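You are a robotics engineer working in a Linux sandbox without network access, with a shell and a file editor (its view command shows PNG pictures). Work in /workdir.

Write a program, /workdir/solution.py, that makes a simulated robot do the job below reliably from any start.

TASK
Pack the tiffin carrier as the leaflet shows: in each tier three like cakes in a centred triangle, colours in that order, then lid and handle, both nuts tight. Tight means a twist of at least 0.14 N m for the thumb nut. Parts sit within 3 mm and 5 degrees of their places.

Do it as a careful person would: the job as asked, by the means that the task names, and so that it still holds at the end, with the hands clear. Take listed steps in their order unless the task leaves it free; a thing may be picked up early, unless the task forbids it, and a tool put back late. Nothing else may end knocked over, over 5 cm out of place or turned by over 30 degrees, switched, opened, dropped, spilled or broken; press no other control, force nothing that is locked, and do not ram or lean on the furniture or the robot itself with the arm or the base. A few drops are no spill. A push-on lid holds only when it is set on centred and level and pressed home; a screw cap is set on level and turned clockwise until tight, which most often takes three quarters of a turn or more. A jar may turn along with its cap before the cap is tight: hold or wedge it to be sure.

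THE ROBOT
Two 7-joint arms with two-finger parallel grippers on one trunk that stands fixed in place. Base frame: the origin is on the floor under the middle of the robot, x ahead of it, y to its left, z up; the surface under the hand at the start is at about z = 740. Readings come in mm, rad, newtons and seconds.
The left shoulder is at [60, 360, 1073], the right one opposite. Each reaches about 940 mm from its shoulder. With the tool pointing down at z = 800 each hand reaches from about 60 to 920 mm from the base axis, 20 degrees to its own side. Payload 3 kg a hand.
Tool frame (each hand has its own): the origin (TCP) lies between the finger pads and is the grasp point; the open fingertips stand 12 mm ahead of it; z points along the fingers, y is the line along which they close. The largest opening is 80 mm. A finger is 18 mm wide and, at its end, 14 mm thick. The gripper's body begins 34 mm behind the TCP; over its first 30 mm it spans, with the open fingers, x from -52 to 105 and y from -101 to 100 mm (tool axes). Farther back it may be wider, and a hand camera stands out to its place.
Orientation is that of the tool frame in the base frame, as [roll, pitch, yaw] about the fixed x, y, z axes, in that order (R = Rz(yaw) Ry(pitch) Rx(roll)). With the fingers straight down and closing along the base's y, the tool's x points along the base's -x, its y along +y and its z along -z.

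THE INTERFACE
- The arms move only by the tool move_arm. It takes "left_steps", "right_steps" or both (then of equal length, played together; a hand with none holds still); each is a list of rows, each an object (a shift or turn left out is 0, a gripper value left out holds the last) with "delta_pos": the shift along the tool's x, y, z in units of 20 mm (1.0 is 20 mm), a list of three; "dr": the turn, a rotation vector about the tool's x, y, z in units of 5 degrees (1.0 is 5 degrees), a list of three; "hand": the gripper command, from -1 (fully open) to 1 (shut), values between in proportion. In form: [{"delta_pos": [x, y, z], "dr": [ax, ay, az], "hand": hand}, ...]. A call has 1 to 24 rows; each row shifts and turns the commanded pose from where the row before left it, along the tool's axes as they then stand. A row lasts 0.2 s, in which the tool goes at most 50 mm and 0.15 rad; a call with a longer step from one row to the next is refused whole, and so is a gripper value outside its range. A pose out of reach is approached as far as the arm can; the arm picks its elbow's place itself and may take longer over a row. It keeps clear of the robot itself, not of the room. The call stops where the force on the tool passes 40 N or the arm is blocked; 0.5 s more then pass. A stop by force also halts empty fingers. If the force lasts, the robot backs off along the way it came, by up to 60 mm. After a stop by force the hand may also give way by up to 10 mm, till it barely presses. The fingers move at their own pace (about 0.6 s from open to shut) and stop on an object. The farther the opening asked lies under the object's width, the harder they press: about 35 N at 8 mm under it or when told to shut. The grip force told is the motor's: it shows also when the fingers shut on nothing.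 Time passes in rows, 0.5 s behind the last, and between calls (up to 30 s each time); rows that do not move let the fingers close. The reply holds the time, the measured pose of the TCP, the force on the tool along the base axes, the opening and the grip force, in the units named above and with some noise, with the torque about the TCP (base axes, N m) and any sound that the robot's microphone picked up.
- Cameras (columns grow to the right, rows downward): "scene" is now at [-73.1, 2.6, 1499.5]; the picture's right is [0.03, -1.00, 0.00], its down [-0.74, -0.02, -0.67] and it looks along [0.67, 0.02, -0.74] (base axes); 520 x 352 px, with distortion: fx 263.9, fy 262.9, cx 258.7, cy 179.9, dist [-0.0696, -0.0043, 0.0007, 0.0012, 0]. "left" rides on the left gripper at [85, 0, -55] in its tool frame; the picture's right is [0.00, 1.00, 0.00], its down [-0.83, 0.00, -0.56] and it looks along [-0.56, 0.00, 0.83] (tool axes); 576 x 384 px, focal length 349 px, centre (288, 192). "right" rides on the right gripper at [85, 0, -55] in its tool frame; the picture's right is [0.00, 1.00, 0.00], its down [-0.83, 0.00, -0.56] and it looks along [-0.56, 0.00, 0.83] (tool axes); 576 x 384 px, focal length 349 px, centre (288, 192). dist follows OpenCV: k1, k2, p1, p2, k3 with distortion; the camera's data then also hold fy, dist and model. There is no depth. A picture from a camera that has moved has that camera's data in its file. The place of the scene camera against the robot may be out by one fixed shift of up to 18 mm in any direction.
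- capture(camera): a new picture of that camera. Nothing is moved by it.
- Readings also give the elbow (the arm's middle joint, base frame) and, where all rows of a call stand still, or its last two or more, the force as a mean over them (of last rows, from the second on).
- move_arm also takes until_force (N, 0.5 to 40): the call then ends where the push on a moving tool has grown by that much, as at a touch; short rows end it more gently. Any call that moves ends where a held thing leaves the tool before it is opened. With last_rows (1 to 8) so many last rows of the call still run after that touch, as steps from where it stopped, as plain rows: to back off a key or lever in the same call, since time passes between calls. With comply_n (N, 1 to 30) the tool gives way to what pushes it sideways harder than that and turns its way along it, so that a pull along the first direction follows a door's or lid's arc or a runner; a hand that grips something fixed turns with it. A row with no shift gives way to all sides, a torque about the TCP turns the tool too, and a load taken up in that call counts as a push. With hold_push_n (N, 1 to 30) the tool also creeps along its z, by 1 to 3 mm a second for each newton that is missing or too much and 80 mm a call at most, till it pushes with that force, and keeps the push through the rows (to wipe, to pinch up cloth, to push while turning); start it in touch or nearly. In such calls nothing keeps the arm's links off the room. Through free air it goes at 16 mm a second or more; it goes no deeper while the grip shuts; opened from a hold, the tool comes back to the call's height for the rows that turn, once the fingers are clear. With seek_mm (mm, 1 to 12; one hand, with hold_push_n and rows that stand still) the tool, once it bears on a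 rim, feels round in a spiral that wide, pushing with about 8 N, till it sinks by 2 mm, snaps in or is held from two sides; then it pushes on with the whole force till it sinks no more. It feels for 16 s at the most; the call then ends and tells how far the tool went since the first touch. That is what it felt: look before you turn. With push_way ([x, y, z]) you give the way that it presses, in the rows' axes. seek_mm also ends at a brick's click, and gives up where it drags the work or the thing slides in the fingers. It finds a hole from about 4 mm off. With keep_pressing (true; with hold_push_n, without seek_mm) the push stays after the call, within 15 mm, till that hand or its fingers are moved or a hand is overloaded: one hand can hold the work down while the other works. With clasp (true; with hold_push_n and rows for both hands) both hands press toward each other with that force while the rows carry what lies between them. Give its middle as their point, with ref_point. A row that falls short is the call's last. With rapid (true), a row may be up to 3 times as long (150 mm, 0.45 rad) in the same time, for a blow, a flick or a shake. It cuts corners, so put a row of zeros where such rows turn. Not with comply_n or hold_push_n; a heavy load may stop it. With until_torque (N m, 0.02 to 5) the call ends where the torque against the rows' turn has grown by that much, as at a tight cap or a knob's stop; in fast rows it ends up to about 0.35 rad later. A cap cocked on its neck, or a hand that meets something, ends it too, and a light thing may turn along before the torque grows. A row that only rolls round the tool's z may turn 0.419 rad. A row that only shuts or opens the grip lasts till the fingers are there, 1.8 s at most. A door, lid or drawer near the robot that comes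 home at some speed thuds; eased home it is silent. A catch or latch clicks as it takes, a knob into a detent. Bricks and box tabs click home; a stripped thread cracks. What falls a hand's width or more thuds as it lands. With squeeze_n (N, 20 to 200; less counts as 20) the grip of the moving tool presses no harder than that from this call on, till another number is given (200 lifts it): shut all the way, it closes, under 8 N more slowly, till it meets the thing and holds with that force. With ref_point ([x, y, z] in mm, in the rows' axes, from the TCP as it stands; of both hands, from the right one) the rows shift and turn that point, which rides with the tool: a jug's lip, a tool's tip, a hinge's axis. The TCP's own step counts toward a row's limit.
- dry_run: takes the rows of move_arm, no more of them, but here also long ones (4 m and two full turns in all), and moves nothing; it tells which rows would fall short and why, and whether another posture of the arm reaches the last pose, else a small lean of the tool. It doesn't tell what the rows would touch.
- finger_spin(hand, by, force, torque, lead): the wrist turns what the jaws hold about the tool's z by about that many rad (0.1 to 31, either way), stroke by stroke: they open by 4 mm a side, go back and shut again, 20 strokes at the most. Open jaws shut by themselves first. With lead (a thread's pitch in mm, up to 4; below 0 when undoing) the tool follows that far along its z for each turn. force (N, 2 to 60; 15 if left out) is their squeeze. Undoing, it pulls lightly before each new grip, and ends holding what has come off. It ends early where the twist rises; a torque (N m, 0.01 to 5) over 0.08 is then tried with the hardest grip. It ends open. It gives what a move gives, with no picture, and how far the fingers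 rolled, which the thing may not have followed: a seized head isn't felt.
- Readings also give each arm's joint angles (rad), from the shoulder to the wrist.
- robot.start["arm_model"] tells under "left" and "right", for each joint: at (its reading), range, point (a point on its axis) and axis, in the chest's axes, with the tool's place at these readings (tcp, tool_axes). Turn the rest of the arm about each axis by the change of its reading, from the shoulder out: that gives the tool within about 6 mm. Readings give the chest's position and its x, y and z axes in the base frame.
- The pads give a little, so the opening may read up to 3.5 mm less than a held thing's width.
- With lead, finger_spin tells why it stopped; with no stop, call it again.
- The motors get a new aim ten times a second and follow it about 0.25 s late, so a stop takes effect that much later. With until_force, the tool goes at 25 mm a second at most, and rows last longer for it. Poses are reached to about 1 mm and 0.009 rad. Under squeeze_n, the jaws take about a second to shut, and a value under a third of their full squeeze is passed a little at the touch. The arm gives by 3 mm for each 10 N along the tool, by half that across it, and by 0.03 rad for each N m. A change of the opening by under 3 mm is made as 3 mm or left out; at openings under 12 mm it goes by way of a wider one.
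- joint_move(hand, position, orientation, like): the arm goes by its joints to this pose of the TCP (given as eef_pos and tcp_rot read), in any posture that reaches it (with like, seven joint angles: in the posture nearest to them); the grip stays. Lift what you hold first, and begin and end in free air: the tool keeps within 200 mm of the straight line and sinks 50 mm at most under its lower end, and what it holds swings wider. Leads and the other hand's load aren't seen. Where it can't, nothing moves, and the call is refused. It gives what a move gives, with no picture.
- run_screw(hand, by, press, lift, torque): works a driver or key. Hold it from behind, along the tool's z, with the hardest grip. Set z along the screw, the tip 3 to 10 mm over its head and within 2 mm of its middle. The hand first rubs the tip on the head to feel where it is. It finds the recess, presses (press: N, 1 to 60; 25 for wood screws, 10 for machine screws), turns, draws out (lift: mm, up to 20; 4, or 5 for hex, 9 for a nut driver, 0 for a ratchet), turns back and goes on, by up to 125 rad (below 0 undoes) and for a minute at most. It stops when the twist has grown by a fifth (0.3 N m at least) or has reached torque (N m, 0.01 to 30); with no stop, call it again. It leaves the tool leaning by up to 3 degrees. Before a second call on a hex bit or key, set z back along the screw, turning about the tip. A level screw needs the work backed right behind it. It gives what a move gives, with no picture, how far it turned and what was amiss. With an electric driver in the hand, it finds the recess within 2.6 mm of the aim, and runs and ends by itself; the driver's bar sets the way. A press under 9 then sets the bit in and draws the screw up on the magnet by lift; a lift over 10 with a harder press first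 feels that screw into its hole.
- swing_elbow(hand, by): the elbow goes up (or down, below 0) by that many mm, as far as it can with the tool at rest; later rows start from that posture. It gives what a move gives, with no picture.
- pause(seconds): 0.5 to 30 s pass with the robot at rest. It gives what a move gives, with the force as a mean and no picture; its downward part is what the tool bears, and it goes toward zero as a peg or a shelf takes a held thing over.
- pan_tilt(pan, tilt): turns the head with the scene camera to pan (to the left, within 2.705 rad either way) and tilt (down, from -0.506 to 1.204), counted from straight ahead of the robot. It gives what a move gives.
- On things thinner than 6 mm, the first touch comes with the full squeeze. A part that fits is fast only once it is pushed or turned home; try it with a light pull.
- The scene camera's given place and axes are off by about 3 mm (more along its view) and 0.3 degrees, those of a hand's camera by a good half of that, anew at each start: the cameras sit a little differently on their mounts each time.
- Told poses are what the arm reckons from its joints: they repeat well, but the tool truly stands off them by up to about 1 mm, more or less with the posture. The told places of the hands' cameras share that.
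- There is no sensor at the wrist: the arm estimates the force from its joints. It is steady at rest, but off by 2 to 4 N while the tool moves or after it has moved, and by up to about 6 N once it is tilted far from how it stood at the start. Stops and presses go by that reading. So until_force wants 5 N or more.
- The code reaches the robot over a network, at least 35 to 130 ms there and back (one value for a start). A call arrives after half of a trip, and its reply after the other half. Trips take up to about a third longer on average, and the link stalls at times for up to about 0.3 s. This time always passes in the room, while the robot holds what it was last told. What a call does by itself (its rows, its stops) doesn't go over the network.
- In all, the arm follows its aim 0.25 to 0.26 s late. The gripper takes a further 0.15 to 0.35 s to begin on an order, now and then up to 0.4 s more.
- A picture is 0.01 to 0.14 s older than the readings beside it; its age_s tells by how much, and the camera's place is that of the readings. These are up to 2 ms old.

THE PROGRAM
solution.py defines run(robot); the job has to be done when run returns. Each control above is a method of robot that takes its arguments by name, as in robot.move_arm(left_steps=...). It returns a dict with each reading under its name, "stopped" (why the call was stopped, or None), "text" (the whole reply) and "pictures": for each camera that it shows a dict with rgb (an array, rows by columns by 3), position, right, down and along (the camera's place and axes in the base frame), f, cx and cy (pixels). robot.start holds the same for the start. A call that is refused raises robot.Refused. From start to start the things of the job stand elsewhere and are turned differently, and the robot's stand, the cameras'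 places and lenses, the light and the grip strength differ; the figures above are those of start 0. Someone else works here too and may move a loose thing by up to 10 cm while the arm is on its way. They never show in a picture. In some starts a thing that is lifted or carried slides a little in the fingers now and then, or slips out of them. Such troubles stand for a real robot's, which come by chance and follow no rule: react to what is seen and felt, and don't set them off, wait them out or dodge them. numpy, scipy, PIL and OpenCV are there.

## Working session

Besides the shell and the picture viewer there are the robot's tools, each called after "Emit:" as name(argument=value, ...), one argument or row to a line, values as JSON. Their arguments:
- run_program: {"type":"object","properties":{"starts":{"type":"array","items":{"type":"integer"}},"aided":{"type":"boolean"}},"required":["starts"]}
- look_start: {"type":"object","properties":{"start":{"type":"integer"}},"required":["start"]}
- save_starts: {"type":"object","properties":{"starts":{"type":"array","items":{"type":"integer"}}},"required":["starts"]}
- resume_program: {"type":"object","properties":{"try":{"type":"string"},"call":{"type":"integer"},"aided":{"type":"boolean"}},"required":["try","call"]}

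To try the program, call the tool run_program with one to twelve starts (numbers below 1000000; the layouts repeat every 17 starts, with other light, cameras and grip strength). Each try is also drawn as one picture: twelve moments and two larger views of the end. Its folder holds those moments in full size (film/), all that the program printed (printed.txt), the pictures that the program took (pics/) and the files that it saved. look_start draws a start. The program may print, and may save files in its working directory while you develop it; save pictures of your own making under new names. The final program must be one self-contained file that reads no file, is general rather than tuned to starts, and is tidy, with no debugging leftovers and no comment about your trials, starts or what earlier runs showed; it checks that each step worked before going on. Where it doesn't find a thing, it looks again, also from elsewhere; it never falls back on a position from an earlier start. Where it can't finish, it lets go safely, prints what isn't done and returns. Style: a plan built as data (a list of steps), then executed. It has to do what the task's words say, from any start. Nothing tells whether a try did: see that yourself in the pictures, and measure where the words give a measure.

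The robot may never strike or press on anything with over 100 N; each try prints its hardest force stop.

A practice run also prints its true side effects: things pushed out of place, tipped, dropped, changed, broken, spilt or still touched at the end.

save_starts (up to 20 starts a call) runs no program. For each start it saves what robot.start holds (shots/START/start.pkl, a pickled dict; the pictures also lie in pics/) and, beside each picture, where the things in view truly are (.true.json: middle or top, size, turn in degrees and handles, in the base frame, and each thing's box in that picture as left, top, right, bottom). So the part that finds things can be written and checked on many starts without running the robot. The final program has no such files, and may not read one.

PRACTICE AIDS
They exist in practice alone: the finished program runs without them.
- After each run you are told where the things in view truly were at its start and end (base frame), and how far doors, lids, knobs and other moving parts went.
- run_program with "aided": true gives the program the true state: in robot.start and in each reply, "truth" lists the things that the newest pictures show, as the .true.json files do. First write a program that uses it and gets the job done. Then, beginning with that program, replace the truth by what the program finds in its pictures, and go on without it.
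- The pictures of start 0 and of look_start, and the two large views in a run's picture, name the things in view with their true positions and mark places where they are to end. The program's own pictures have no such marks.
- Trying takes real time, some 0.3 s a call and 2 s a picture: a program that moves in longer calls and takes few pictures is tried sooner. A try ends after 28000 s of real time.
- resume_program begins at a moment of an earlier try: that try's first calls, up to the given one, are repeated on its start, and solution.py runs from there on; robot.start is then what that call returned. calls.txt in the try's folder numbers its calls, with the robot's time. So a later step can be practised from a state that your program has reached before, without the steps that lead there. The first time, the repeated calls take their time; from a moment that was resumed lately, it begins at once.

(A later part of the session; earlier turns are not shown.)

```bash
cd /workdir/dev; wc -l p[0-9]_*.py rec.py sim.py; cat build.sh; cat p0_head.py p1_geom.py p2_parts.py
```

```text
   15 p0_head.py
  154 p1_geom.py
  232 p2_parts.py
  261 p3_fit.py
  179 p4_arm.py
  192 p5_room.py
  338 p6_hands.py
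  258 p7_pack.py
   45 p8_plan.py
   43 rec.py
   54 sim.py
 1771 total
#!/bin/sh
cd /workdir; cat dev/p[0-9]_*.py dev/rec.py dev/$1 > solution.py; python3 -m py_compile solution.py
"""Packs the tiffin carrier in the order of its leaflet.

Lengths are in mm and angles in degrees. A pose is a 4 x 4 matrix in the base frame. A part's own
origin is the middle of its underside, with x along the line through its two holes or rods.
"""
import functools
import itertools
import math
from collections import Counter, namedtuple

import cv2
import numpy as np
from scipy.spatial import ConvexHull, cKDTree
from scipy.spatial.transform import Rotation


# ---------------------------------------------------------------- geometry

UP = np.array([0.0, 0.0, 1.0])


def vec(*values):
    return np.array(values, float)


def norm(v):
    return np.linalg.norm(v, axis=-1)


def level_distance(a, b):
    return norm((a - b)[..., :2])


def unit(v):
    return v / np.maximum(norm(v), 1e-9)[..., None]


def wrap(angle, period=360.0):
    return (angle + period / 2) % period - period / 2


def bearing(v):
    return math.degrees(math.atan2(v[1], v[0]))


def toward(angle):
    return vec(math.cos(math.radians(angle)), math.sin(math.radians(angle)), 0)


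def pose(place=(0, 0, 0), yaw=0.0, pitch=0.0, roll=0.0):
    matrix = np.eye(4)
    matrix[:3, :3] = Rotation.from_euler('xyz', [roll, pitch, yaw], degrees=True).as_matrix()
    matrix[:3, 3] = place
    return matrix


def tool_pose(place, heading=0.0, lean=0.0):
    """Fingers down, the hand's camera facing `heading`, the fingertips leant that way by `lean`."""
    return pose(place, heading, -lean) @ np.diag([-1.0, 1.0, -1.0, 1.0])


def heading_of(tool):
    return bearing(tool[:3, 1]) - 90


def place_of(matrix):
    return matrix[:3, 3].copy()


def yaw_of(matrix):
    return bearing(matrix[:3, 0])


def tilt_of(matrix):
    return math.degrees(math.acos(min(1.0, abs(matrix[2, 2]))))


def shifted(matrix, by):
    return pose(by) @ matrix


def raised(matrix, by):
    return shifted(matrix, by * UP)


def nudged(matrix, twist):
    """The pose shifted by twist[:3] and turned about its own origin by twist[3:] (rad, base axes)."""
    result = matrix.copy()
    result[:3, :3] = Rotation.from_rotvec(twist[3:]).as_matrix() @ matrix[:3, :3]
    result[:3, 3] += twist[:3]
    return result


def twist_between(start, end):
    turn = Rotation.from_matrix(end[:3, :3] @ start[:3, :3].T).as_rotvec()
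    return np.r_[end[:3, 3] - start[:3, 3], turn]


def inverse(matrix):
    return np.linalg.inv(matrix)


def carried(matrix, points):
    return np.asarray(points, float) @ matrix[:3, :3].T + matrix[:3, 3]


def circle(radius, height, count, centre=(0, 0)):
    angle = (np.arange(count) + 0.5) * 2 * np.pi / count
    return np.c_[centre[0] + radius * np.cos(angle), centre[1] + radius * np.sin(angle), np.full(count, height)]


# A solid is a box, or an upright cylinder with an optional bore; a shape is a list of solids.
Solid = namedtuple('Solid', 'centre half bore')


def box(x, y, z):
    spans = np.sort(np.array([x, y, z], float))
    return Solid(spans.mean(1), (spans[:, 1] - spans[:, 0]) / 2, None)


def drum(radius, z, centre=(0, 0), bore=0.0):
    return Solid(vec(*centre, (z[0] + z[1]) / 2), vec(radius, radius, abs(z[1] - z[0]) / 2), bore)


def distance_to(shape, points):
    """Signed distance from points to a shape."""
    least = np.full(points.shape[:-1], np.inf)
    for centre, half, bore in shape:
        offset = np.abs(points - centre)
        over = offset - half
        if bore is not None:
            radial = np.hypot(offset[..., 0], offset[..., 1])
            over[..., 0] = np.maximum(radial - half[0], bore - radial) if bore else radial - half[0]
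            over[..., 1] = -np.inf
        least = np.minimum(least, norm(np.maximum(over, 0)) + np.minimum(over.max(-1), 0))
    return least


def hidden_by(shape, points, eye, shrink):
    """Which points' lines of sight pass through the shape, taken `shrink` smaller all round."""
    ways, hidden = eye - points + 1e-9, np.zeros(len(points), bool)
    for centre, half, bore in shape:
        start, half = points - centre, np.maximum(half - shrink, 0)
        crossings = (np.array([-half, half])[:, None] - start) / ways
        enter = np.maximum(crossings.min(0).max(1), 2 / norm(ways))
        leave = np.minimum(crossings.max(0).min(1), 1)
        through = enter < leave
        if bore is not None:
            nearest = np.clip(-(start * ways)[:, :2].sum(1) / norm(ways[:, :2]) ** 2, enter, leave)
            radial = norm(start[:, :2] + np.array([nearest, enter, leave])[..., None] * ways[:, :2])
            through &= (radial[0] < half[0]) & (radial.max(0) > bore + shrink)
        hidden |= through
    return hidden


def skin_of(shape, spacing=4.0):
    """Points spread over a shape's surface."""
    clouds = []
    for centre, half, bore in shape:
        axes = [np.linspace(-h, h, int(2 * h / spacing) + 2) for h in half]
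        grid = np.stack(np.meshgrid(*axes), -1).reshape(-1, 3)
        if bore is None:
            clouds.append(centre + grid[np.isclose(np.abs(grid), half).any(1)])
            continue
        radial = np.hypot(grid[:, 0], grid[:, 1])
        clouds.append(centre + grid[np.isclose(grid[:, 2], half[2]) & (radial < half[0]) & (radial > bore)])
        clouds += [centre + circle(r, z, int(6.3 * r / spacing) + 4) for r in (half[0], bore) if r for z in axes[2]]
    return np.vstack(clouds)



# ---------------------------------------------------------------- the parts

TABLE = 740.0
HOLES = (-79.0, 79.0)
ROD_TOP, DISH_FLOOR, DISH_RIM = 180.0, 8.0, 12.0
TIER_RIM, TIER_FLOOR, EAR_UNDER, EAR_TOP = 47.0, 8.0, 34.0, 39.0
TIER_PITCH, HANDLE_SEAT, NUT_START, THREAD_PITCH = 42.0, 164.0, 176.0, 1.0
KNOB_TOP, BAR_TOP, NUT_TOP, TRAY_TOP = 30.0, 5.0, 14.0, 6.0

# An edge is a run of points with tangents, the part lying to the left as the camera sees it. Its
# tint weighs red, green and blue so that the left side is the higher; ANY takes every contrast.
Edge = namedtuple('Edge', 'points tangents tint')
ANY, LIGHT = vec(0, 0, 0), vec(0.58, 0.58, 0.58)


def ring(radius, height, eye, centre=(0, 0), tint=ANY, hole=False, side=0, spacing=3.0):
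    """A level circle; side 1 keeps the arc that faces the eye, side -1 the far arc."""
    points = circle(radius, height, max(20, int(6.3 * radius / spacing)), centre)
    outward = unit((points - vec(*centre, height)))
    keep = side * (unit(eye - points) * outward).sum(1) >= 0.05 * abs(side)
    return Edge(points[keep], np.cross(UP, outward[keep]) * (-1 if hole else 1), tint)


def line(start, end, tint=ANY, spacing=2.0):
    start, end = vec(*start), vec(*end)
    count = max(2, int(norm(end - start) / spacing))
    share = (np.arange(count)[:, None] + 0.5) / count
    return Edge(start + share * (end - start), np.tile(unit(end - start), (count, 1)), tint)


def flanks(radius, z, eye, centre=(0, 0), tint=ANY, spacing=2.0):
    """The two outlines of an upright cylinder."""
    middle = vec(*centre, 0)
    away = (eye - middle)[:2]
    spread = math.degrees(math.acos(min(1.0, radius / norm(away))))
    right, left = (middle + radius * toward(bearing(away) + sign * spread) for sign in (1, -1))
    return [line(right + z[0] * UP, right + z[1] * UP, tint, spacing),
            line(left + z[1] * UP, left + z[0] * UP, tint, spacing)]


def outline(profile, eye, tint):
    """The silhouette of a convex turned shape, given as (radius, height) pairs."""
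    points = np.vstack([circle(radius, height, 60) for radius, height in profile])
    ahead = unit(points.mean(0) - eye)
    right = unit(np.cross(ahead, UP + vec(1e-3, 0, 0)))
    rays = points - eye
    flat = np.c_[rays @ right, rays @ np.cross(right, ahead)] / (rays @ ahead)[:, None]
    corners = points[ConvexHull(flat).vertices]
    steps = np.roll(corners, -1, 0) - corners
    counts = np.ceil(norm(steps) / 2.5).astype(int)
    share = np.concatenate([(np.arange(n) + 0.5) / n for n in counts])[:, None]
    return Edge(np.repeat(corners, counts, 0) + share * np.repeat(steps, counts, 0),
                np.repeat(unit(steps), counts, 0), tint)


def frame_edges(eye):
    edges = [ring(64.9, DISH_RIM, eye), ring(61.4, DISH_RIM - 0.4, eye, hole=True, side=-1)]
    for x in HOLES:
        corners = [np.sign(x) * vec(along, across, 0) + 4.5 * UP
                   for along, across in ((67, -11), (90, -11), (90, 11), (67, 11))]
        edges += [line(a, b) for a, b in zip(corners, corners[1:])]
        edges += flanks(3.1, (8, ROD_TOP - 24), eye, (x, 0), spacing=4)
        edges += flanks(3.0, (ROD_TOP - 22, ROD_TOP - 2), eye, (x, 0), spacing=0.8)
        edges.append(ring(2.0, ROD_TOP, eye, (x, 0), side=-1))
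    return edges


def tier_edges(eye):
    close = norm(eye - TIER_RIM * UP) < 130
    step = 1.2 if close else 3.0
    edges = [ring(64.0, TIER_RIM, eye, side=-1), ring(64.0, TIER_RIM - 0.3, eye, tint=LIGHT, side=1, spacing=step),
             ring(61.0, TIER_RIM, eye, tint=LIGHT, hole=True), *flanks(64.0, (6, TIER_RIM - 4), eye, spacing=step)]
    if close:
        edges.append(ring(64.4, TIER_RIM - 2, eye, tint=-LIGHT, side=1, spacing=step))
    for x in HOLES:
        ear = ring(9.5, EAR_TOP, eye, (x, 0), spacing=1.2)
        free = np.abs(ear.points[:, 0]) > abs(x) - 6
        edges += [Edge(ear.points[free], ear.tangents[free], ANY),
                  ring(4.45, EAR_TOP, eye, (x, 0), hole=True, spacing=0.9)]
    return edges


def lid_edges(eye):
    return [ring(65.3, 7.2, eye, tint=vec(-0.3, 0.9, 0.3)), ring(17.9, 28.5, eye, tint=-LIGHT, side=-1, spacing=2),
            ring(16.7, 15.0, eye, tint=-LIGHT, side=1, spacing=2), *flanks(17.6, (18, 27), eye, tint=-LIGHT)]


def handle_edges(eye):
    corners = [(x, y, BAR_TOP) for x, y in ((-91, -11), (91, -11), (91, 11), (-91, 11), (-91, -11))]
    edges = [line(a, b) for a, b in zip(corners, corners[1:])]
    for s in (-1, 1):
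        edges += [line((36.8 * s, -8 * s, 41.5), (36.8 * s, 8 * s, 41.5), LIGHT, spacing=1),
                  line((34.3 * s, 8 * s, 41.5), (34.3 * s, -8 * s, 41.5), LIGHT, spacing=1)]
    return edges + [ring(4.5, BAR_TOP, eye, (x, 0), hole=True, spacing=0.8) for x in HOLES]


def nut_edges(eye):
    return [ring(12.8, NUT_TOP, eye, tint=vec(0.4, 0.8, -0.45), spacing=1.5),
            ring(3.0, NUT_TOP, eye, tint=vec(0.7, 0.7, 0), hole=True, spacing=0.8)]


def ang_ku_edges(eye):
    return [outline([(17.7, 0.6), (18.4, 7.4), (17.1, 14.2), (9.6, 20.5)], eye, vec(0.7, -0.7, -0.1))]


def pandan_edges(eye):
    return [outline([(15.5, 0.1), (18.6, 16.9), (16.4, 20.0)], eye, vec(-0.55, 0.8, -0.25)),
            outline([(9.6, 17.9), (8.3, 21.5)], eye, vec(0.6, 0.3, 0.75))]


def apam_edges(eye):
    return [outline([(17.8, 14.5), (18.8, 17.3), (15.0, 23.8)], eye, vec(0.4, 0.4, -0.8))]


# Bounds on log(red / green), log(blue / green) and green in a balanced picture.
COLOURS = {
    'table': ((0.22, -0.42, 30), (0.42, -0.16, 160)),
    'steel': ((-0.03, -0.21, 95), (0.14, 0.08, 999)),
    'slate': ((-0.22, -0.06, 20), (0.04, 0.25, 125)),
    'mint': ((-0.50, -0.45, 45), (-0.07, -0.06, 999)),
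    'pink': ((0.22, -0.10, 40), (0.70, 0.18, 999)),
    'cream': ((0.02, -0.56, 70), (0.20, -0.21, 999)),
    'brass': ((0.22, -3.00, 55), (0.48, -0.68, 150)),
    'red': ((0.70, -1.00, 5), (3.00, 0.35, 999)),
    'leaf': ((-1.20, -2.00, 20), (-0.18, -0.45, 999)),
    'yellow': ((-0.02, -3.00, 105), (0.28, -0.70, 999)),
}

# A patch is a level solid that shows a colour from above, or that must not show it.
Patch = namedtuple('Patch', 'colour solid wanted', defaults=[True])


def disc(colour, height, radius, bore=0.0, wanted=True):
    return Patch(colour, drum(radius, (height - 1, height + 1), bore=bore), wanted)


def strip(colour, height, x, y, wanted=True):
    return Patch(colour, box(x, y, (height - 1, height + 1)), wanted)


class Kind:
    """What a sort of thing looks like. Turned by `period` it looks the same; 0 stands for round."""

    def __init__(self, name, shape, patches, edges=None, period=0, yaws=(0,), roughness=0.0):
        self.name, self.shape, self.patches, self.edges = name, shape, patches, edges
        self.period, self.yaws, self.roughness = period, yaws, roughness
        self.skin = skin_of(shape, 4.0 if edges else 8.0)
        self.radius, self.height = norm(self.skin[:, :2]).max(), self.skin[:, 2].max()


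def tier_kind(name, colour):
    shape = [drum(64, (0, TIER_FLOOR)), drum(64, (0, TIER_RIM), bore=61),
             *(drum(9.5, (EAR_UNDER, EAR_TOP), (x, 0), bore=4.45) for x in HOLES)]
    patches = [disc(colour, TIER_RIM, 61, 45), disc(colour, TIER_RIM, 78, 68, False), disc('slate', 28, 14, wanted=False)]
    return Kind(name, shape, patches, tier_edges, period=180)


def cake_kind(name, height, edges, patches, roughness):
    return Kind(name, [drum(18.5, (0, height - 5)), drum(9, (0, height))], patches, edges, roughness=roughness)


FRAME = Kind('frame', [drum(65, (0, DISH_FLOOR)), drum(65, (0, DISH_RIM), bore=61), box((-90, 90), (-11, 11), (0, 4.5)),
                       *(drum(3, (0, ROD_TOP), (x, 0)) for x in HOLES)],
             [disc('steel', 10, 58), disc('table', 10, 82, 70)], frame_edges, period=180)
GREEN_TIER, PINK_TIER = tier_kind('green tier', 'mint'), tier_kind('pink tier', 'pink')
CREAM_TIER = tier_kind('cream tier', 'cream')
LID = Kind('lid', [drum(65, (0, 7)), drum(48, (0, 11)), drum(28, (0, 14)), drum(17, (0, KNOB_TOP))],
           [disc('mint', 10, 60, 36), disc('slate', 28, 14)], lid_edges)
HANDLE = Kind('handle', [box((-91, 91), (-11, 11), (0, BAR_TOP)), box((-37, 37), (-8, 8), (28, 43.5)),
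                         *(box((s * 34, s * 37), (-8, 8), (0, 41.7)) for s in (-1, 1))],
              [strip('steel', 5, (55, 89), (-9, 9)), strip('steel', 5, (-89, -55), (-9, 9)),
               strip('table', 5, (-89, 89), (15, 23)), strip('table', 5, (-89, 89), (-23, -15)),
               strip('steel', 36, (-28, 28), (-4, 4), False)], handle_edges, period=180, yaws=range(0, 180, 5))
NUT = Kind('thumb nut', [drum(13, (0, NUT_TOP))], [disc('brass', 13, 10.5, 5), disc('brass', 13, 22, 16, False)],
           nut_edges, roughness=0.15)
ANG_KU = cake_kind('red cake', 22, ang_ku_edges, [disc('red', 16, 14), disc('red', 16, 27, 22, False)], 0.4)
PANDAN = cake_kind('green cake', 23, pandan_edges, [disc('steel', 25, 5), disc('leaf', 23, 17, 12.5)], 0.4)
APAM = cake_kind('yellow cake', 26, apam_edges, [disc('yellow', 24, 15), disc('yellow', 24, 27, 22, False)], 0.7)
TRAY = Kind('tray', [box((-66, 66), (-166, 166), (0, TRAY_TOP))],
            [strip('leaf', 6, (-58, 58), (-158, 158)), strip('table', 6, (-66, 66), (-166, 166), False)],
            yaws=range(-20, 21, 2))
LEAFLET = Kind('leaflet', [box((0.577 * z - 4, 0.577 * z + 16), (-215, 215), (z, z + 18)) for z in range(0, 270, 18)],
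               [strip('steel', 14, (2, 14), (-205, 205)), strip('steel', 90, (40, 64), (-205, 205)),
                strip('table', 0, (-24, -6), (-205, 205))], yaws=range(-20, 21, 2))
CAKES, TIERS = (ANG_KU, PANDAN, APAM), (GREEN_TIER, PINK_TIER, CREAM_TIER)
STOCK = {TRAY: 1, LEAFLET: 1, FRAME: 1, LID: 1, HANDLE: 1, **dict.fromkeys(TIERS, 1), NUT: 2, **dict.fromkeys(CAKES, 3)}


class Thing:
    """One thing in the room; `support` is the share of its edges that the last fit found."""

    def __init__(self, kind, where):
        self.kind, self.pose = kind, where.copy()
        self.support, self.seen = 0.0, 0

    @property
    def place(self):
        return place_of(self.pose)

    @property
    def skin(self):
        return carried(self.pose, self.kind.skin)

    @property
    def confirmed(self):
        return self.seen >= 20 and self.support > (0.3 if self.kind in CAKES else 0.6)

    def distance(self, points):
        return distance_to(self.kind.shape, carried(inverse(self.pose), points))


HAND_CORNERS = [(x, side * y, z) for x, y, z in ((109, 14, -45), (-52, 18, -41), (19, 101, -34), (-19, 101, -34))
                for side in (-1, 1)]


def hand_shape(gap):
    """The gripper and wrist in the tool frame, with the fingers `gap` apart."""
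    shape = [box((-18.5, 18.5), (-101, 101), (-100, -34)), box((-22, 22), (0, 101), (-100, -55)),
             box((-26, 26), (-55, 55), (-100, -34)), drum(34, (-110, -65)), drum(45, (-260, -100)),
             box((-32, 32), (0, 92), (-160, -88)), box((-39, 39), (0, 55), (-160, -95)), drum(26, (-145, -103), (-45, 45)),
             box((-8, 8), (-108, -40), (-122, -80)), box((-52, -25), (-18, 18), (-82, -41)),
             box((71, 109), (-14, 14), (-83, -45)), box((25, 80), (-6, 6), (-96, -66))]
    return shape + finger_shape(gap)


def finger_shape(gap):
    sections = ((9, 0, 15, (-7, 12)), (9.5, 6, 19, (-14, -7)), (10, 10, 22.2, (-19, -14)),
                (10, 11, 24.2, (-24, -19)), (10.5, 12, 26, (-34, -24)))
    return [box((-half, half), (s * (gap / 2 + inner), s * (gap / 2 + outer)), z)
            for half, inner, outer, z in sections for s in (-1, 1)]
```

```bash
cd /workdir/dev; cat p3_fit.py p4_arm.py
```

```text
# ---------------------------------------------------------------- measuring in pictures

TABLE_COLOUR = vec(122, 88, 65)


def colour_balance(picture):
    """Gains that give the brown table, which fills much of the picture, its usual colour."""
    pixels = cv2.blur(picture['rgb'], (4, 4))[::4, ::4].reshape(-1, 3) + 1.0
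    chroma = np.log(pixels[:, ::2] / pixels[:, 1:2])
    brown = (np.abs(chroma - (0.30, -0.30)) < (0.18, 0.25)).all(1)
    if brown.sum() < 300:
        return vec(1, 1, 1)
    brown &= norm(chroma - np.median(chroma[brown], 0)) < 0.15
    return TABLE_COLOUR / np.median(pixels[brown], 0)


class View:
    """A hand camera's picture; `mount` corrects the camera's told place on the hand."""

    def __init__(self, picture, tool, gap, mount, balance):
        self.tool, self.gap = tool, gap
        self.focus, self.centre = picture['f'], vec(picture['cx'], picture['cy']) - 0.5
        told = np.eye(4)
        told[:3] = np.c_[picture['right'], picture['down'], picture['along'], picture['position']]
        self.camera = tool @ nudged(inverse(tool) @ told, mount)
        self.rgb = cv2.GaussianBlur((picture['rgb'] * balance).astype(np.float32), (0, 0), 0.7)
        self.open = self.beside_fingers()

    def beside_fingers(self):
        mask = np.ones(self.rgb.shape[:2], np.uint8)
        for centre, half, _ in finger_shape(self.gap):
            corners = centre + (half + 1.2) * np.array(list(itertools.product((-1, 1), repeat=3)))
            pixels = self.project(carried(self.tool, corners))
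            cv2.fillConvexPoly(mask, cv2.convexHull(pixels.round().astype(np.int32)), 0)
        mask[:3] = mask[-3:] = mask[:, :3] = mask[:, -3:] = 0
        return mask

    @property
    def eye(self):
        return self.camera[:3, 3]

    def steepness(self):
        """A weight for each pixel: high where it looks straight down, zero behind the fingers."""
        rows, columns = np.indices(self.open.shape)
        rays = np.dstack([columns - self.centre[0], rows - self.centre[1], np.full(rows.shape, self.focus)])
        return np.float32(self.open * np.maximum(-unit(rays) @ self.camera[2, :3], 0) ** 6)

    def chroma(self):
        rgb = self.rgb + 4
        return np.dstack([np.log(rgb[..., ::2] / rgb[..., 1:2]), rgb[..., 1]])

    def colour_mask(self, colour):
        return cv2.inRange(self.chroma, *COLOURS[colour]) > 0

    def project(self, points):
        local = (points - self.eye) @ self.camera[:3, :3]
        return local[..., :2] / np.maximum(local[..., 2:], 1.0) * self.focus + self.centre

    def sample(self, image, pixels):
        flat = pixels.reshape(-1, 2).astype(np.float32)
        grid = np.resize(flat, (len(flat) // 512 + 1, 512, 2))
        values = cv2.remap(image, grid, None, cv2.INTER_LINEAR)
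        return values.reshape(-1, *image.shape[2:])[:len(flat)].reshape(*pixels.shape[:-1], *image.shape[2:])

    def shows(self, points, screens=()):
        """Which points lie in the picture, behind neither the fingers nor the screening things."""
        pixels = self.project(points)
        shown = ((pixels > 3) & (pixels < vec(*self.open.shape[::-1]) - 4)).all(1)
        shapes = [(thing.kind.shape, thing.pose, 0.5 + 3 * thing.kind.roughness) for thing in screens]
        for shape, where, shrink in [(finger_shape(self.gap), self.tool, -0.8), *shapes]:
            local = inverse(where)
            shown[shown] = ~hidden_by(shape, carried(local, points[shown]), carried(local, self.eye), shrink)
        return shown

    def edges_of(self, thing, screens=()):
        """The thing's edge points that this view can show, in its own frame, with tangents and tints."""
        edges = thing.kind.edges(carried(inverse(thing.pose), self.eye))
        points, tangents = (np.vstack([edge[k] for edge in edges]) for k in (0, 1))
        tints = np.vstack([np.tile(edge.tint, (len(edge.points), 1)) for edge in edges])
        shown = self.shows(carried(thing.pose, points), screens)
        return points[shown], tangents[shown], tints[shown]

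    def normals(self, points, tangents):
        along = unit(self.project(points + 0.1 * tangents) - self.project(points))
        return np.stack([-along[..., 1], along[..., 0]], -1)

    def contrast(self, pixels, normals, tints, blur=0.0):
        """How much the colour steps across edges at these pixels."""
        image = cv2.GaussianBlur(self.rgb, (0, 0), blur) if blur > 0.75 else self.rgb
        across = max(0.75, 1.5 * blur) * normals
        step = self.sample(image, pixels - across) - self.sample(image, pixels + across)
        return np.where(tints.any(-1), (step * tints).sum(-1), norm(step))

    def find_edges(self, points, tangents, tints, reach, blur=0.0):
        """For each model point the best edge within `reach` pixels: place, normal and trust."""
        pixels, normals = self.project(points), self.normals(points, tangents)
        offsets = np.arange(-reach - 0.5, reach + 0.6, 0.5)
        probes = pixels + offsets[:, None, None] * normals
        aside = normals[:, ::-1] * (1, -1)
        strength = self.contrast(np.array([probes - aside, probes, probes + aside]), normals, tints, blur).mean(0)
        before, middle, after = strength[:-2], strength[1:-1], strength[2:]
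        merit = ((middle >= before) & (middle > after) & (middle > 5)) * np.sqrt(np.abs(middle))
        merit *= np.exp(-0.7 * (offsets[1:-1, None] / reach) ** 2)
        best = merit.argmax(0), np.arange(len(points))
        before, middle, after = before[best], middle[best], after[best]
        offset = offsets[1:-1][best[0]] + 0.25 * (after - before) / np.maximum(2 * middle - before - after, 1e-6)
        trust = (merit[best] > 0) * np.clip(middle / 25, 0, 1)
        return pixels + np.clip(offset, -reach, reach)[:, None] * normals, normals, trust


def span(limit, step):
    count = math.ceil(limit / step)
    return np.arange(-count, count + 1) * step


def edge_scores(thing, twists, views, screens, blur=0.0):
    """How well the thing's edges stand out in the views when it is moved by each of the twists."""
    turns = (Rotation.from_rotvec(twists[:, 3:]).as_matrix() @ thing.pose[:3, :3]).transpose(0, 2, 1)
    scores = np.zeros(len(twists))
    for view in views:
        points, tangents, tints = view.edges_of(thing, {thing, *screens})
        if len(points):
            world = points @ turns + (thing.place + twists[:, :3])[:, None]
            pixels = view.project(world)
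            contrast = view.contrast(pixels, view.normals(world, tangents @ turns), tints, blur)
            scores += (np.clip(contrast, -10, 30) * view.sample(view.open, pixels)).sum(1)
    return scores


def search(thing, views, screens=(), side=0.0, yaw=0.0):
    """Moves a standing thing, within these limits, to where its edges stand out best."""
    step = max(side / 10, 1.5 * min(norm(thing.place - view.eye) / view.focus for view in views))
    ranges = span(side, step), span(side, step), span(math.radians(yaw), step / thing.kind.radius)
    twists = np.array([(x, y, 0, 0, 0, turn) for x, y, turn in itertools.product(*ranges)])
    thing.pose = nudged(thing.pose, twists[edge_scores(thing, twists, views, screens).argmax()])


def search_in_hand(thing, view, play):
    """Moves a held thing to where its edges stand out best, by random trials from coarse to fine.

    `play` is how far it may have slid along the tool's three axes and turned about them.
    """
    chance, axes, lever = np.random.default_rng(0), view.tool[:3, :3], thing.place - place_of(view.tool)
    freedom = np.r_[play[:3], np.radians(play[3:])]
    slides = chance.uniform(-1, 1, (1500, 6)) * freedom
    for blur in (6, 4, 2.5, 1.5):
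        turns = slides[:, 3:] @ axes.T
        twists = np.c_[slides[:, :3] @ axes.T + Rotation.from_rotvec(turns).apply(lever) - lever, turns]
        best = np.argsort(-edge_scores(thing, twists, [view], (), blur))[:20]
        slides = np.vstack([slides[best], np.repeat(slides[best], 30, 0) + chance.normal(0, blur / 40, (600, 6)) * freedom])
    thing.pose = nudged(thing.pose, twists[best[0]])


def fit(freedom, views, screens=(), reaches=(4, 3, 2, 1.5, 1.5), view_spread=0.1, mount_spread=1e-3, drifts=()):
    """Fits things' edges to the views by robust least squares.

    `freedom` gives for each thing how far it may be off: sideways, in height, in tilt and in yaw.
    Each view may shift on its own by about view_spread, and all together on the hand by about
    mount_spread; the twist of that common shift is returned. `drifts` are first guesses of the views' shifts.
    """
    things = list(freedom)
    camera_spread = np.r_[1, 1, 1, np.radians([0.12] * 3)]
    spread = np.concatenate([np.r_[side, side, height, np.radians([tilt, tilt, yaw if thing.kind.period else 1e-3])]
                             for thing, (side, height, tilt, yaw) in freedom.items()]
                            + [camera_spread * view_spread] * len(views) + [camera_spread * mount_spread])
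    total, cameras = np.zeros(len(spread)), [view.camera for view in views]
    for view, own, drift in zip(views, total.reshape(-1, 6)[len(things):], drifts):
        view.camera, own[:3] = shifted(view.camera, drift), drift
    for round_number, reach in enumerate(reaches):
        if round_number in (0, 2):
            models = [(t, v, *view.edges_of(thing, {*things, *screens}))
                      for t, thing in enumerate(things) for v, view in enumerate(views)]
        matches = []
        for t, v, points, tangents, tints in models:
            if len(points):
                thing, view = things[t], views[v]
                world = carried(thing.pose, points)
                slack = (thing.kind.roughness + 0.1) * view.focus / np.median(norm(world - view.eye))
                found = view.find_edges(world, tangents @ thing.pose[:3, :3].T, tints, reach + 2 * slack, slack)
                matches.append((t, v, points, slack, *found))
        for _ in range(3):
            matrix, pull = np.diag(spread ** -2.0), -total / spread ** 2
            hits, counts = np.zeros((2, len(things)))
            for t, v, points, slack, targets, normals, trust in matches:
                view, world = views[v], carried(things[t].pose, points)
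                pixels = view.project(world)
                miss = ((targets - pixels) * normals).sum(1)
                slope = np.c_[normals * view.focus, -((pixels - view.centre) * normals).sum(1)]
                slope = slope / ((world - view.eye) @ view.camera[:3, 2])[:, None] @ view.camera[:3, :3].T
                lever = np.cross(world - view.eye, slope)
                rows = np.zeros((len(world), len(spread) // 6, 6))
                rows[:, t] = np.c_[slope, np.cross(world - things[t].place, slope)]
                rows[:, len(things) + v] = -np.c_[slope, lever]
                rows[:, -1] = -np.c_[slope @ view.tool[:3, :3], lever @ view.tool[:3, :3]]
                rows = rows.reshape(len(world), -1)
                weight = trust / (1 + (miss / (0.3 * reach + 2 * slack)) ** 2) ** 2 / (1 + slack ** 2)
                matrix += rows.T @ (rows * weight[:, None])
                pull += rows.T @ (weight * miss)
                hits[t] += ((np.abs(miss) < 1 + 1.5 * slack) & (trust > 0.3)).sum()
                counts[t] += len(miss)
            step = np.linalg.solve(matrix, pull)
            total += step
            twists = step.reshape(-1, 6)
            for thing, twist, hit, count in zip(things, twists, hits, counts):
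                thing.pose, thing.support, thing.seen = nudged(thing.pose, twist), hit / max(count, 1), int(hit)
            for view, twist in zip(views, twists[len(things):]):
                view.camera = nudged(view.camera, twist + (twists[-1].reshape(2, 3) @ view.tool[:3, :3].T).ravel())
    for view, camera in zip(views, cameras):
        view.fitted = view.camera  # DEV
        view.camera = camera
    return total[-6:]


class Chart:
    """Views laid over one another on a level grid, to find things by their colours."""

    CELL = 2.0

    def __init__(self, views, low, high):
        self.views, self.low = views, vec(*low[:2])
        self.size = tuple(int(cells) for cells in (vec(*high[:2]) - self.low) / self.CELL)
        self.layers = {}

    def layer(self, colour, height):
        """For each cell at that height, the share of the views that show the colour there."""
        if (colour, height) not in self.layers:
            sums = np.zeros((*self.size[::-1], 2), np.float32)
            for view in self.views:
                plane = np.c_[self.CELL * np.eye(3)[:, :2], vec(*self.low, height) - view.eye]
                lens = np.array([[view.focus, 0, view.centre[0]], [0, view.focus, view.centre[1]], [0, 0, 1]])
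                image = np.dstack([view.colour_mask(colour) * view.steepness, view.steepness])
                sums += cv2.warpPerspective(image, lens @ view.camera[:3, :3].T @ plane, self.size,
                                            flags=cv2.INTER_LINEAR | cv2.WARP_INVERSE_MAP)
            self.layers[colour, height] = sums[..., 0] / (sums[..., 1] + 1e-4)
        return self.layers[colour, height]

    def likeness(self, kind, yaw, level):
        steps = span(self.CELL * int(kind.radius / self.CELL + 12), self.CELL)
        score = 1.0
        for colour, solid, wanted in kind.patches:
            grid = np.stack([*np.meshgrid(steps, steps), np.full((len(steps),) * 2, solid.centre[2])], -1)
            kernel = np.float32(distance_to([solid], carried(pose(yaw=-yaw), grid)) <= 0)
            share = cv2.filter2D(self.layer(colour, level + solid.centre[2]), -1, kernel / kernel.sum(),
                                 borderType=cv2.BORDER_CONSTANT)
            score = score * (share if wanted else 1 - share)
        return score

    def find(self, kind, level=TABLE):
        """Yields likely things of a kind, the likeliest first."""
        scores = np.array([self.likeness(kind, yaw, level) for yaw in kind.yaws])
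        best = scores.max(0)
        while best.max() > 0.35:
            row, column = np.unravel_index(best.argmax(), best.shape)
            thing = Thing(kind, pose((*(self.low + self.CELL * vec(column, row)), level),
                                     kind.yaws[scores[:, row, column].argmax()]))
            thing.likeness = best.max()  # DEV
            yield thing
            cv2.circle(best, (int(column), int(row)), int(1.4 * kind.radius / self.CELL), 0, -1)


# ---------------------------------------------------------------- the arms

CAMERA_PLACE, CAMERA_AXIS = vec(85, 0, -55), unit(vec(-85, 0, 125))
UPPER_ARM, FOREARM, FULL_STRETCH, ELBOW_KINK = 326.6, 392.8, 713.0, math.radians(12)
LOAD_ALARM = 'held thing left'


class Trouble(Exception):
    """Something went otherwise than planned."""


def viewing_pose(target, distance, heading, lean):
    """The tool pose from which the hand's camera looks straight at the target."""
    tool = tool_pose((0, 0, 0), heading, lean)
    return shifted(tool, target - carried(tool, CAMERA_PLACE + distance * CAMERA_AXIS))


class Arm:
    """One arm with its gripper and camera; both arms share the latest readings."""

    def __init__(self, robot, side, readings):
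        self.robot, self.side, self.readings = robot, side, readings
        self.sign = 1 if side == 'left' else -1
        self.shoulder = vec(*readings['chest position']) + (60, 360 * self.sign, 0)
        self.mount, self.load, self.hold = np.zeros(6), None, None
        self.balance = colour_balance(readings['pictures'][side])

    def reading(self, name):
        return np.array(self.readings[f'{self.side}_{name}'], float)

    @property
    def pose(self):
        return pose(self.reading('eef_pos'), *np.degrees(self.reading('tcp_rot'))[::-1])

    @property
    def place(self):
        return self.reading('eef_pos')

    @property
    def gap(self):
        return float(self.reading('finger_gap'))

    @property
    def holding(self):
        """Whether the readings show something between the fingers."""
        return self.gap > 1.2 and self.reading('grip_force') > 0.6

    def bearing_to(self, place):
        return bearing(place - self.shoulder)

    def wrist_turn(self, tool):
        """How far the wrist is turned from the middle of its range."""
        return wrap(heading_of(tool) - self.bearing_to(place_of(tool)) + 45 * self.sign)

    def wrist(self, tool, forearm=None):
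        """The wrist's centre for a forearm that points this way; by default as near the shoulder as it can be."""
        flange = carried(tool, (0, 0, -207))
        outward = flange - self.shoulder if forearm is None else forearm
        return flange - 88 * unit(outward - (outward @ tool[:3, 2]) * tool[:3, 2])

    def forearms(self, tool):
        """The ways that the forearm may point, as the arm swings its elbow to either side of upright."""
        wrist = self.wrist(tool)
        stretch, outward = norm(wrist - self.shoulder), unit(wrist - self.shoulder)
        dip = math.acos(min(1.0, (stretch ** 2 + FOREARM ** 2 - UPPER_ARM ** 2) / (2 * stretch * FOREARM))) + ELBOW_KINK
        upward = unit(UP - outward[2] * outward)
        sideways = np.cross(outward, upward)
        return [math.cos(dip) * outward - math.sin(dip) * unit(upward + swing * sideways) for swing in (-0.8, 0, 0.8)]

    def forearm_clearance(self, tool, cloud):
        """The least distance from the points to the forearm, whose joint stands out on the inner side."""
        least, tall = np.inf, cloud[cloud[:, 2] > self.wrist(tool)[2] - 110 - tilt_of(tool)]
        for along in self.forearms(tool) if len(tall) else ():
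            inward = self.sign * unit(np.cross(tool[:3, 2], along))
            local = (tall - self.wrist(tool, along)) @ np.c_[along, inward, np.cross(along, inward)]
            least = min(least, norm(local - np.clip(local, (-FOREARM, 0, 0), (0, 100, 0))).min())
        return least - 54 - 0.15 * tilt_of(tool)

    def ease(self, tool):
        """The margin by which the pose is within reach, in mm or degrees; below zero it is not."""
        stretch = norm(self.wrist(tool) - self.shoulder)
        return min(FULL_STRETCH - stretch, stretch - 230 - 4 * tilt_of(tool), 152 - abs(self.wrist_turn(tool)))

    def within_reach(self, tool, margin=4.0):
        """The pose, drawn back toward the shoulder if the arm would be stretched there."""
        excess = norm(self.wrist(tool) - self.shoulder) + margin - FULL_STRETCH
        return shifted(tool, -1.2 * max(0, excess) * toward(self.bearing_to(place_of(tool))))

    def path(self, start, end, stride):
        """Poses from start to end in a straight line, the wrist turning the way that its range allows."""
        turn = self.wrist_turn(end) - self.wrist_turn(start)
        turn += self.bearing_to(place_of(end)) - self.bearing_to(place_of(start))
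        swing = vec(*(place_of(end) - place_of(start)), 0, 0, math.radians(turn))
        tip = twist_between(nudged(start, swing), end)
        angle = math.degrees(norm(swing[3:]) + norm(tip[3:]))
        count = math.ceil(max(norm(swing[:3]) / stride, angle / min(7.5, 1.0 + stride / 4), 1e-3))
        return [nudged(nudged(start, share * swing), share * tip) for share in np.arange(1, count + 1) / count]

    def rows(self, target, stride):
        """The rows that lead to the target, and a row of rest."""
        poses = [self.pose, *self.path(self.pose, target, stride)]
        steps = [twist_between(np.eye(4), inverse(here) @ there) for here, there in zip(poses, poses[1:])]
        return [{'delta_pos': (s[:3] / 20).tolist(), 'dr': (np.degrees(s[3:]) / 5).tolist()} for s in steps] + [{}]

    def call(self, control, **arguments):
        try:
            reply = getattr(self.robot, control)(**arguments)
        except self.robot.Refused as refusal:
            raise Trouble(f'{control} was refused: {refusal}') from refusal
        self.readings.update(reply)
        if self.load:
            self.load.pose = self.pose @ self.hold
        return reply

    def play(self, rows, **options):
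        """Plays the rows; returns why they were cut short, or None."""
        size = math.ceil(len(rows) / math.ceil(len(rows) / 24))
        for first in range(0, len(rows), size):
            reply = self.call('move_arm', **{f'{self.side}_steps': rows[first:first + size]}, **options)
            reason = reply['stopped'] or next((key for key in reply if 'out of reach' in key or 'leant on' in key), None)
            if reason:
                return reason
        return None

    def move(self, target, stride=40.0):
        for _ in range(4):
            reason = self.play(self.rows(target, stride))
            if not (reason and LOAD_ALARM in reason and self.holding):
                break
        if reason or norm(self.place - place_of(target)) > 6:
            raise Trouble(f'the {self.side} arm stopped short: {reason}')

    def settle(self, target, within=0.5):
        """Trims the pose until it is as near the target as the motors' steps allow."""
        for _ in range(5):
            error = twist_between(self.pose, target)
            if norm(error[:2]) < within and abs(error[2]) < 1 and math.degrees(norm(error[3:])) < 0.75 * within:
                return
            self.move(target, stride=8)

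    def press(self, target, force, stride=3.0):
        """Goes slowly toward the target; returns whether a touch ended the move."""
        return bool(self.play(self.rows(target, stride), until_force=force))

    def set_gap(self, gap):
        reason = self.play([{'hand': float(np.clip(1 - gap / 40, -1, 1))}, {}])
        if reason and LOAD_ALARM not in reason:
            raise Trouble(f'the {self.side} fingers stopped: {reason}')
        if reason:
            self.await_fingers(gap)

    def await_fingers(self, gap):
        """Waits until the fingers rest, at that opening or on something."""
        for _ in range(10):
            before = self.gap
            self.call('pause', seconds=0.6)
            if abs(self.gap - before) < 0.4 and -1.5 < self.gap - gap < (np.inf if self.holding else 1.5):
                return

    def pinch(self, gap):
        """Closes on something soft in small steps, hardly harder than it takes to hold it."""
        for tighter in (0, 0.5):
            if tighter:
                self.set_gap(gap + 7)
            self.set_gap(gap + 2.4)
            self.set_gap(gap - tighter)
            self.await_fingers(gap - tighter)
            if self.reading('grip_force') > 0.9:
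                return

    def take_up(self, thing):
        """Notes how the thing now sits in the hand."""
        self.load, self.hold = thing, inverse(self.pose) @ thing.pose

    def look(self):
        picture = self.robot.capture(camera=self.side)['pictures'][self.side]
        return View(picture, self.pose, self.gap, self.mount, self.balance)
```

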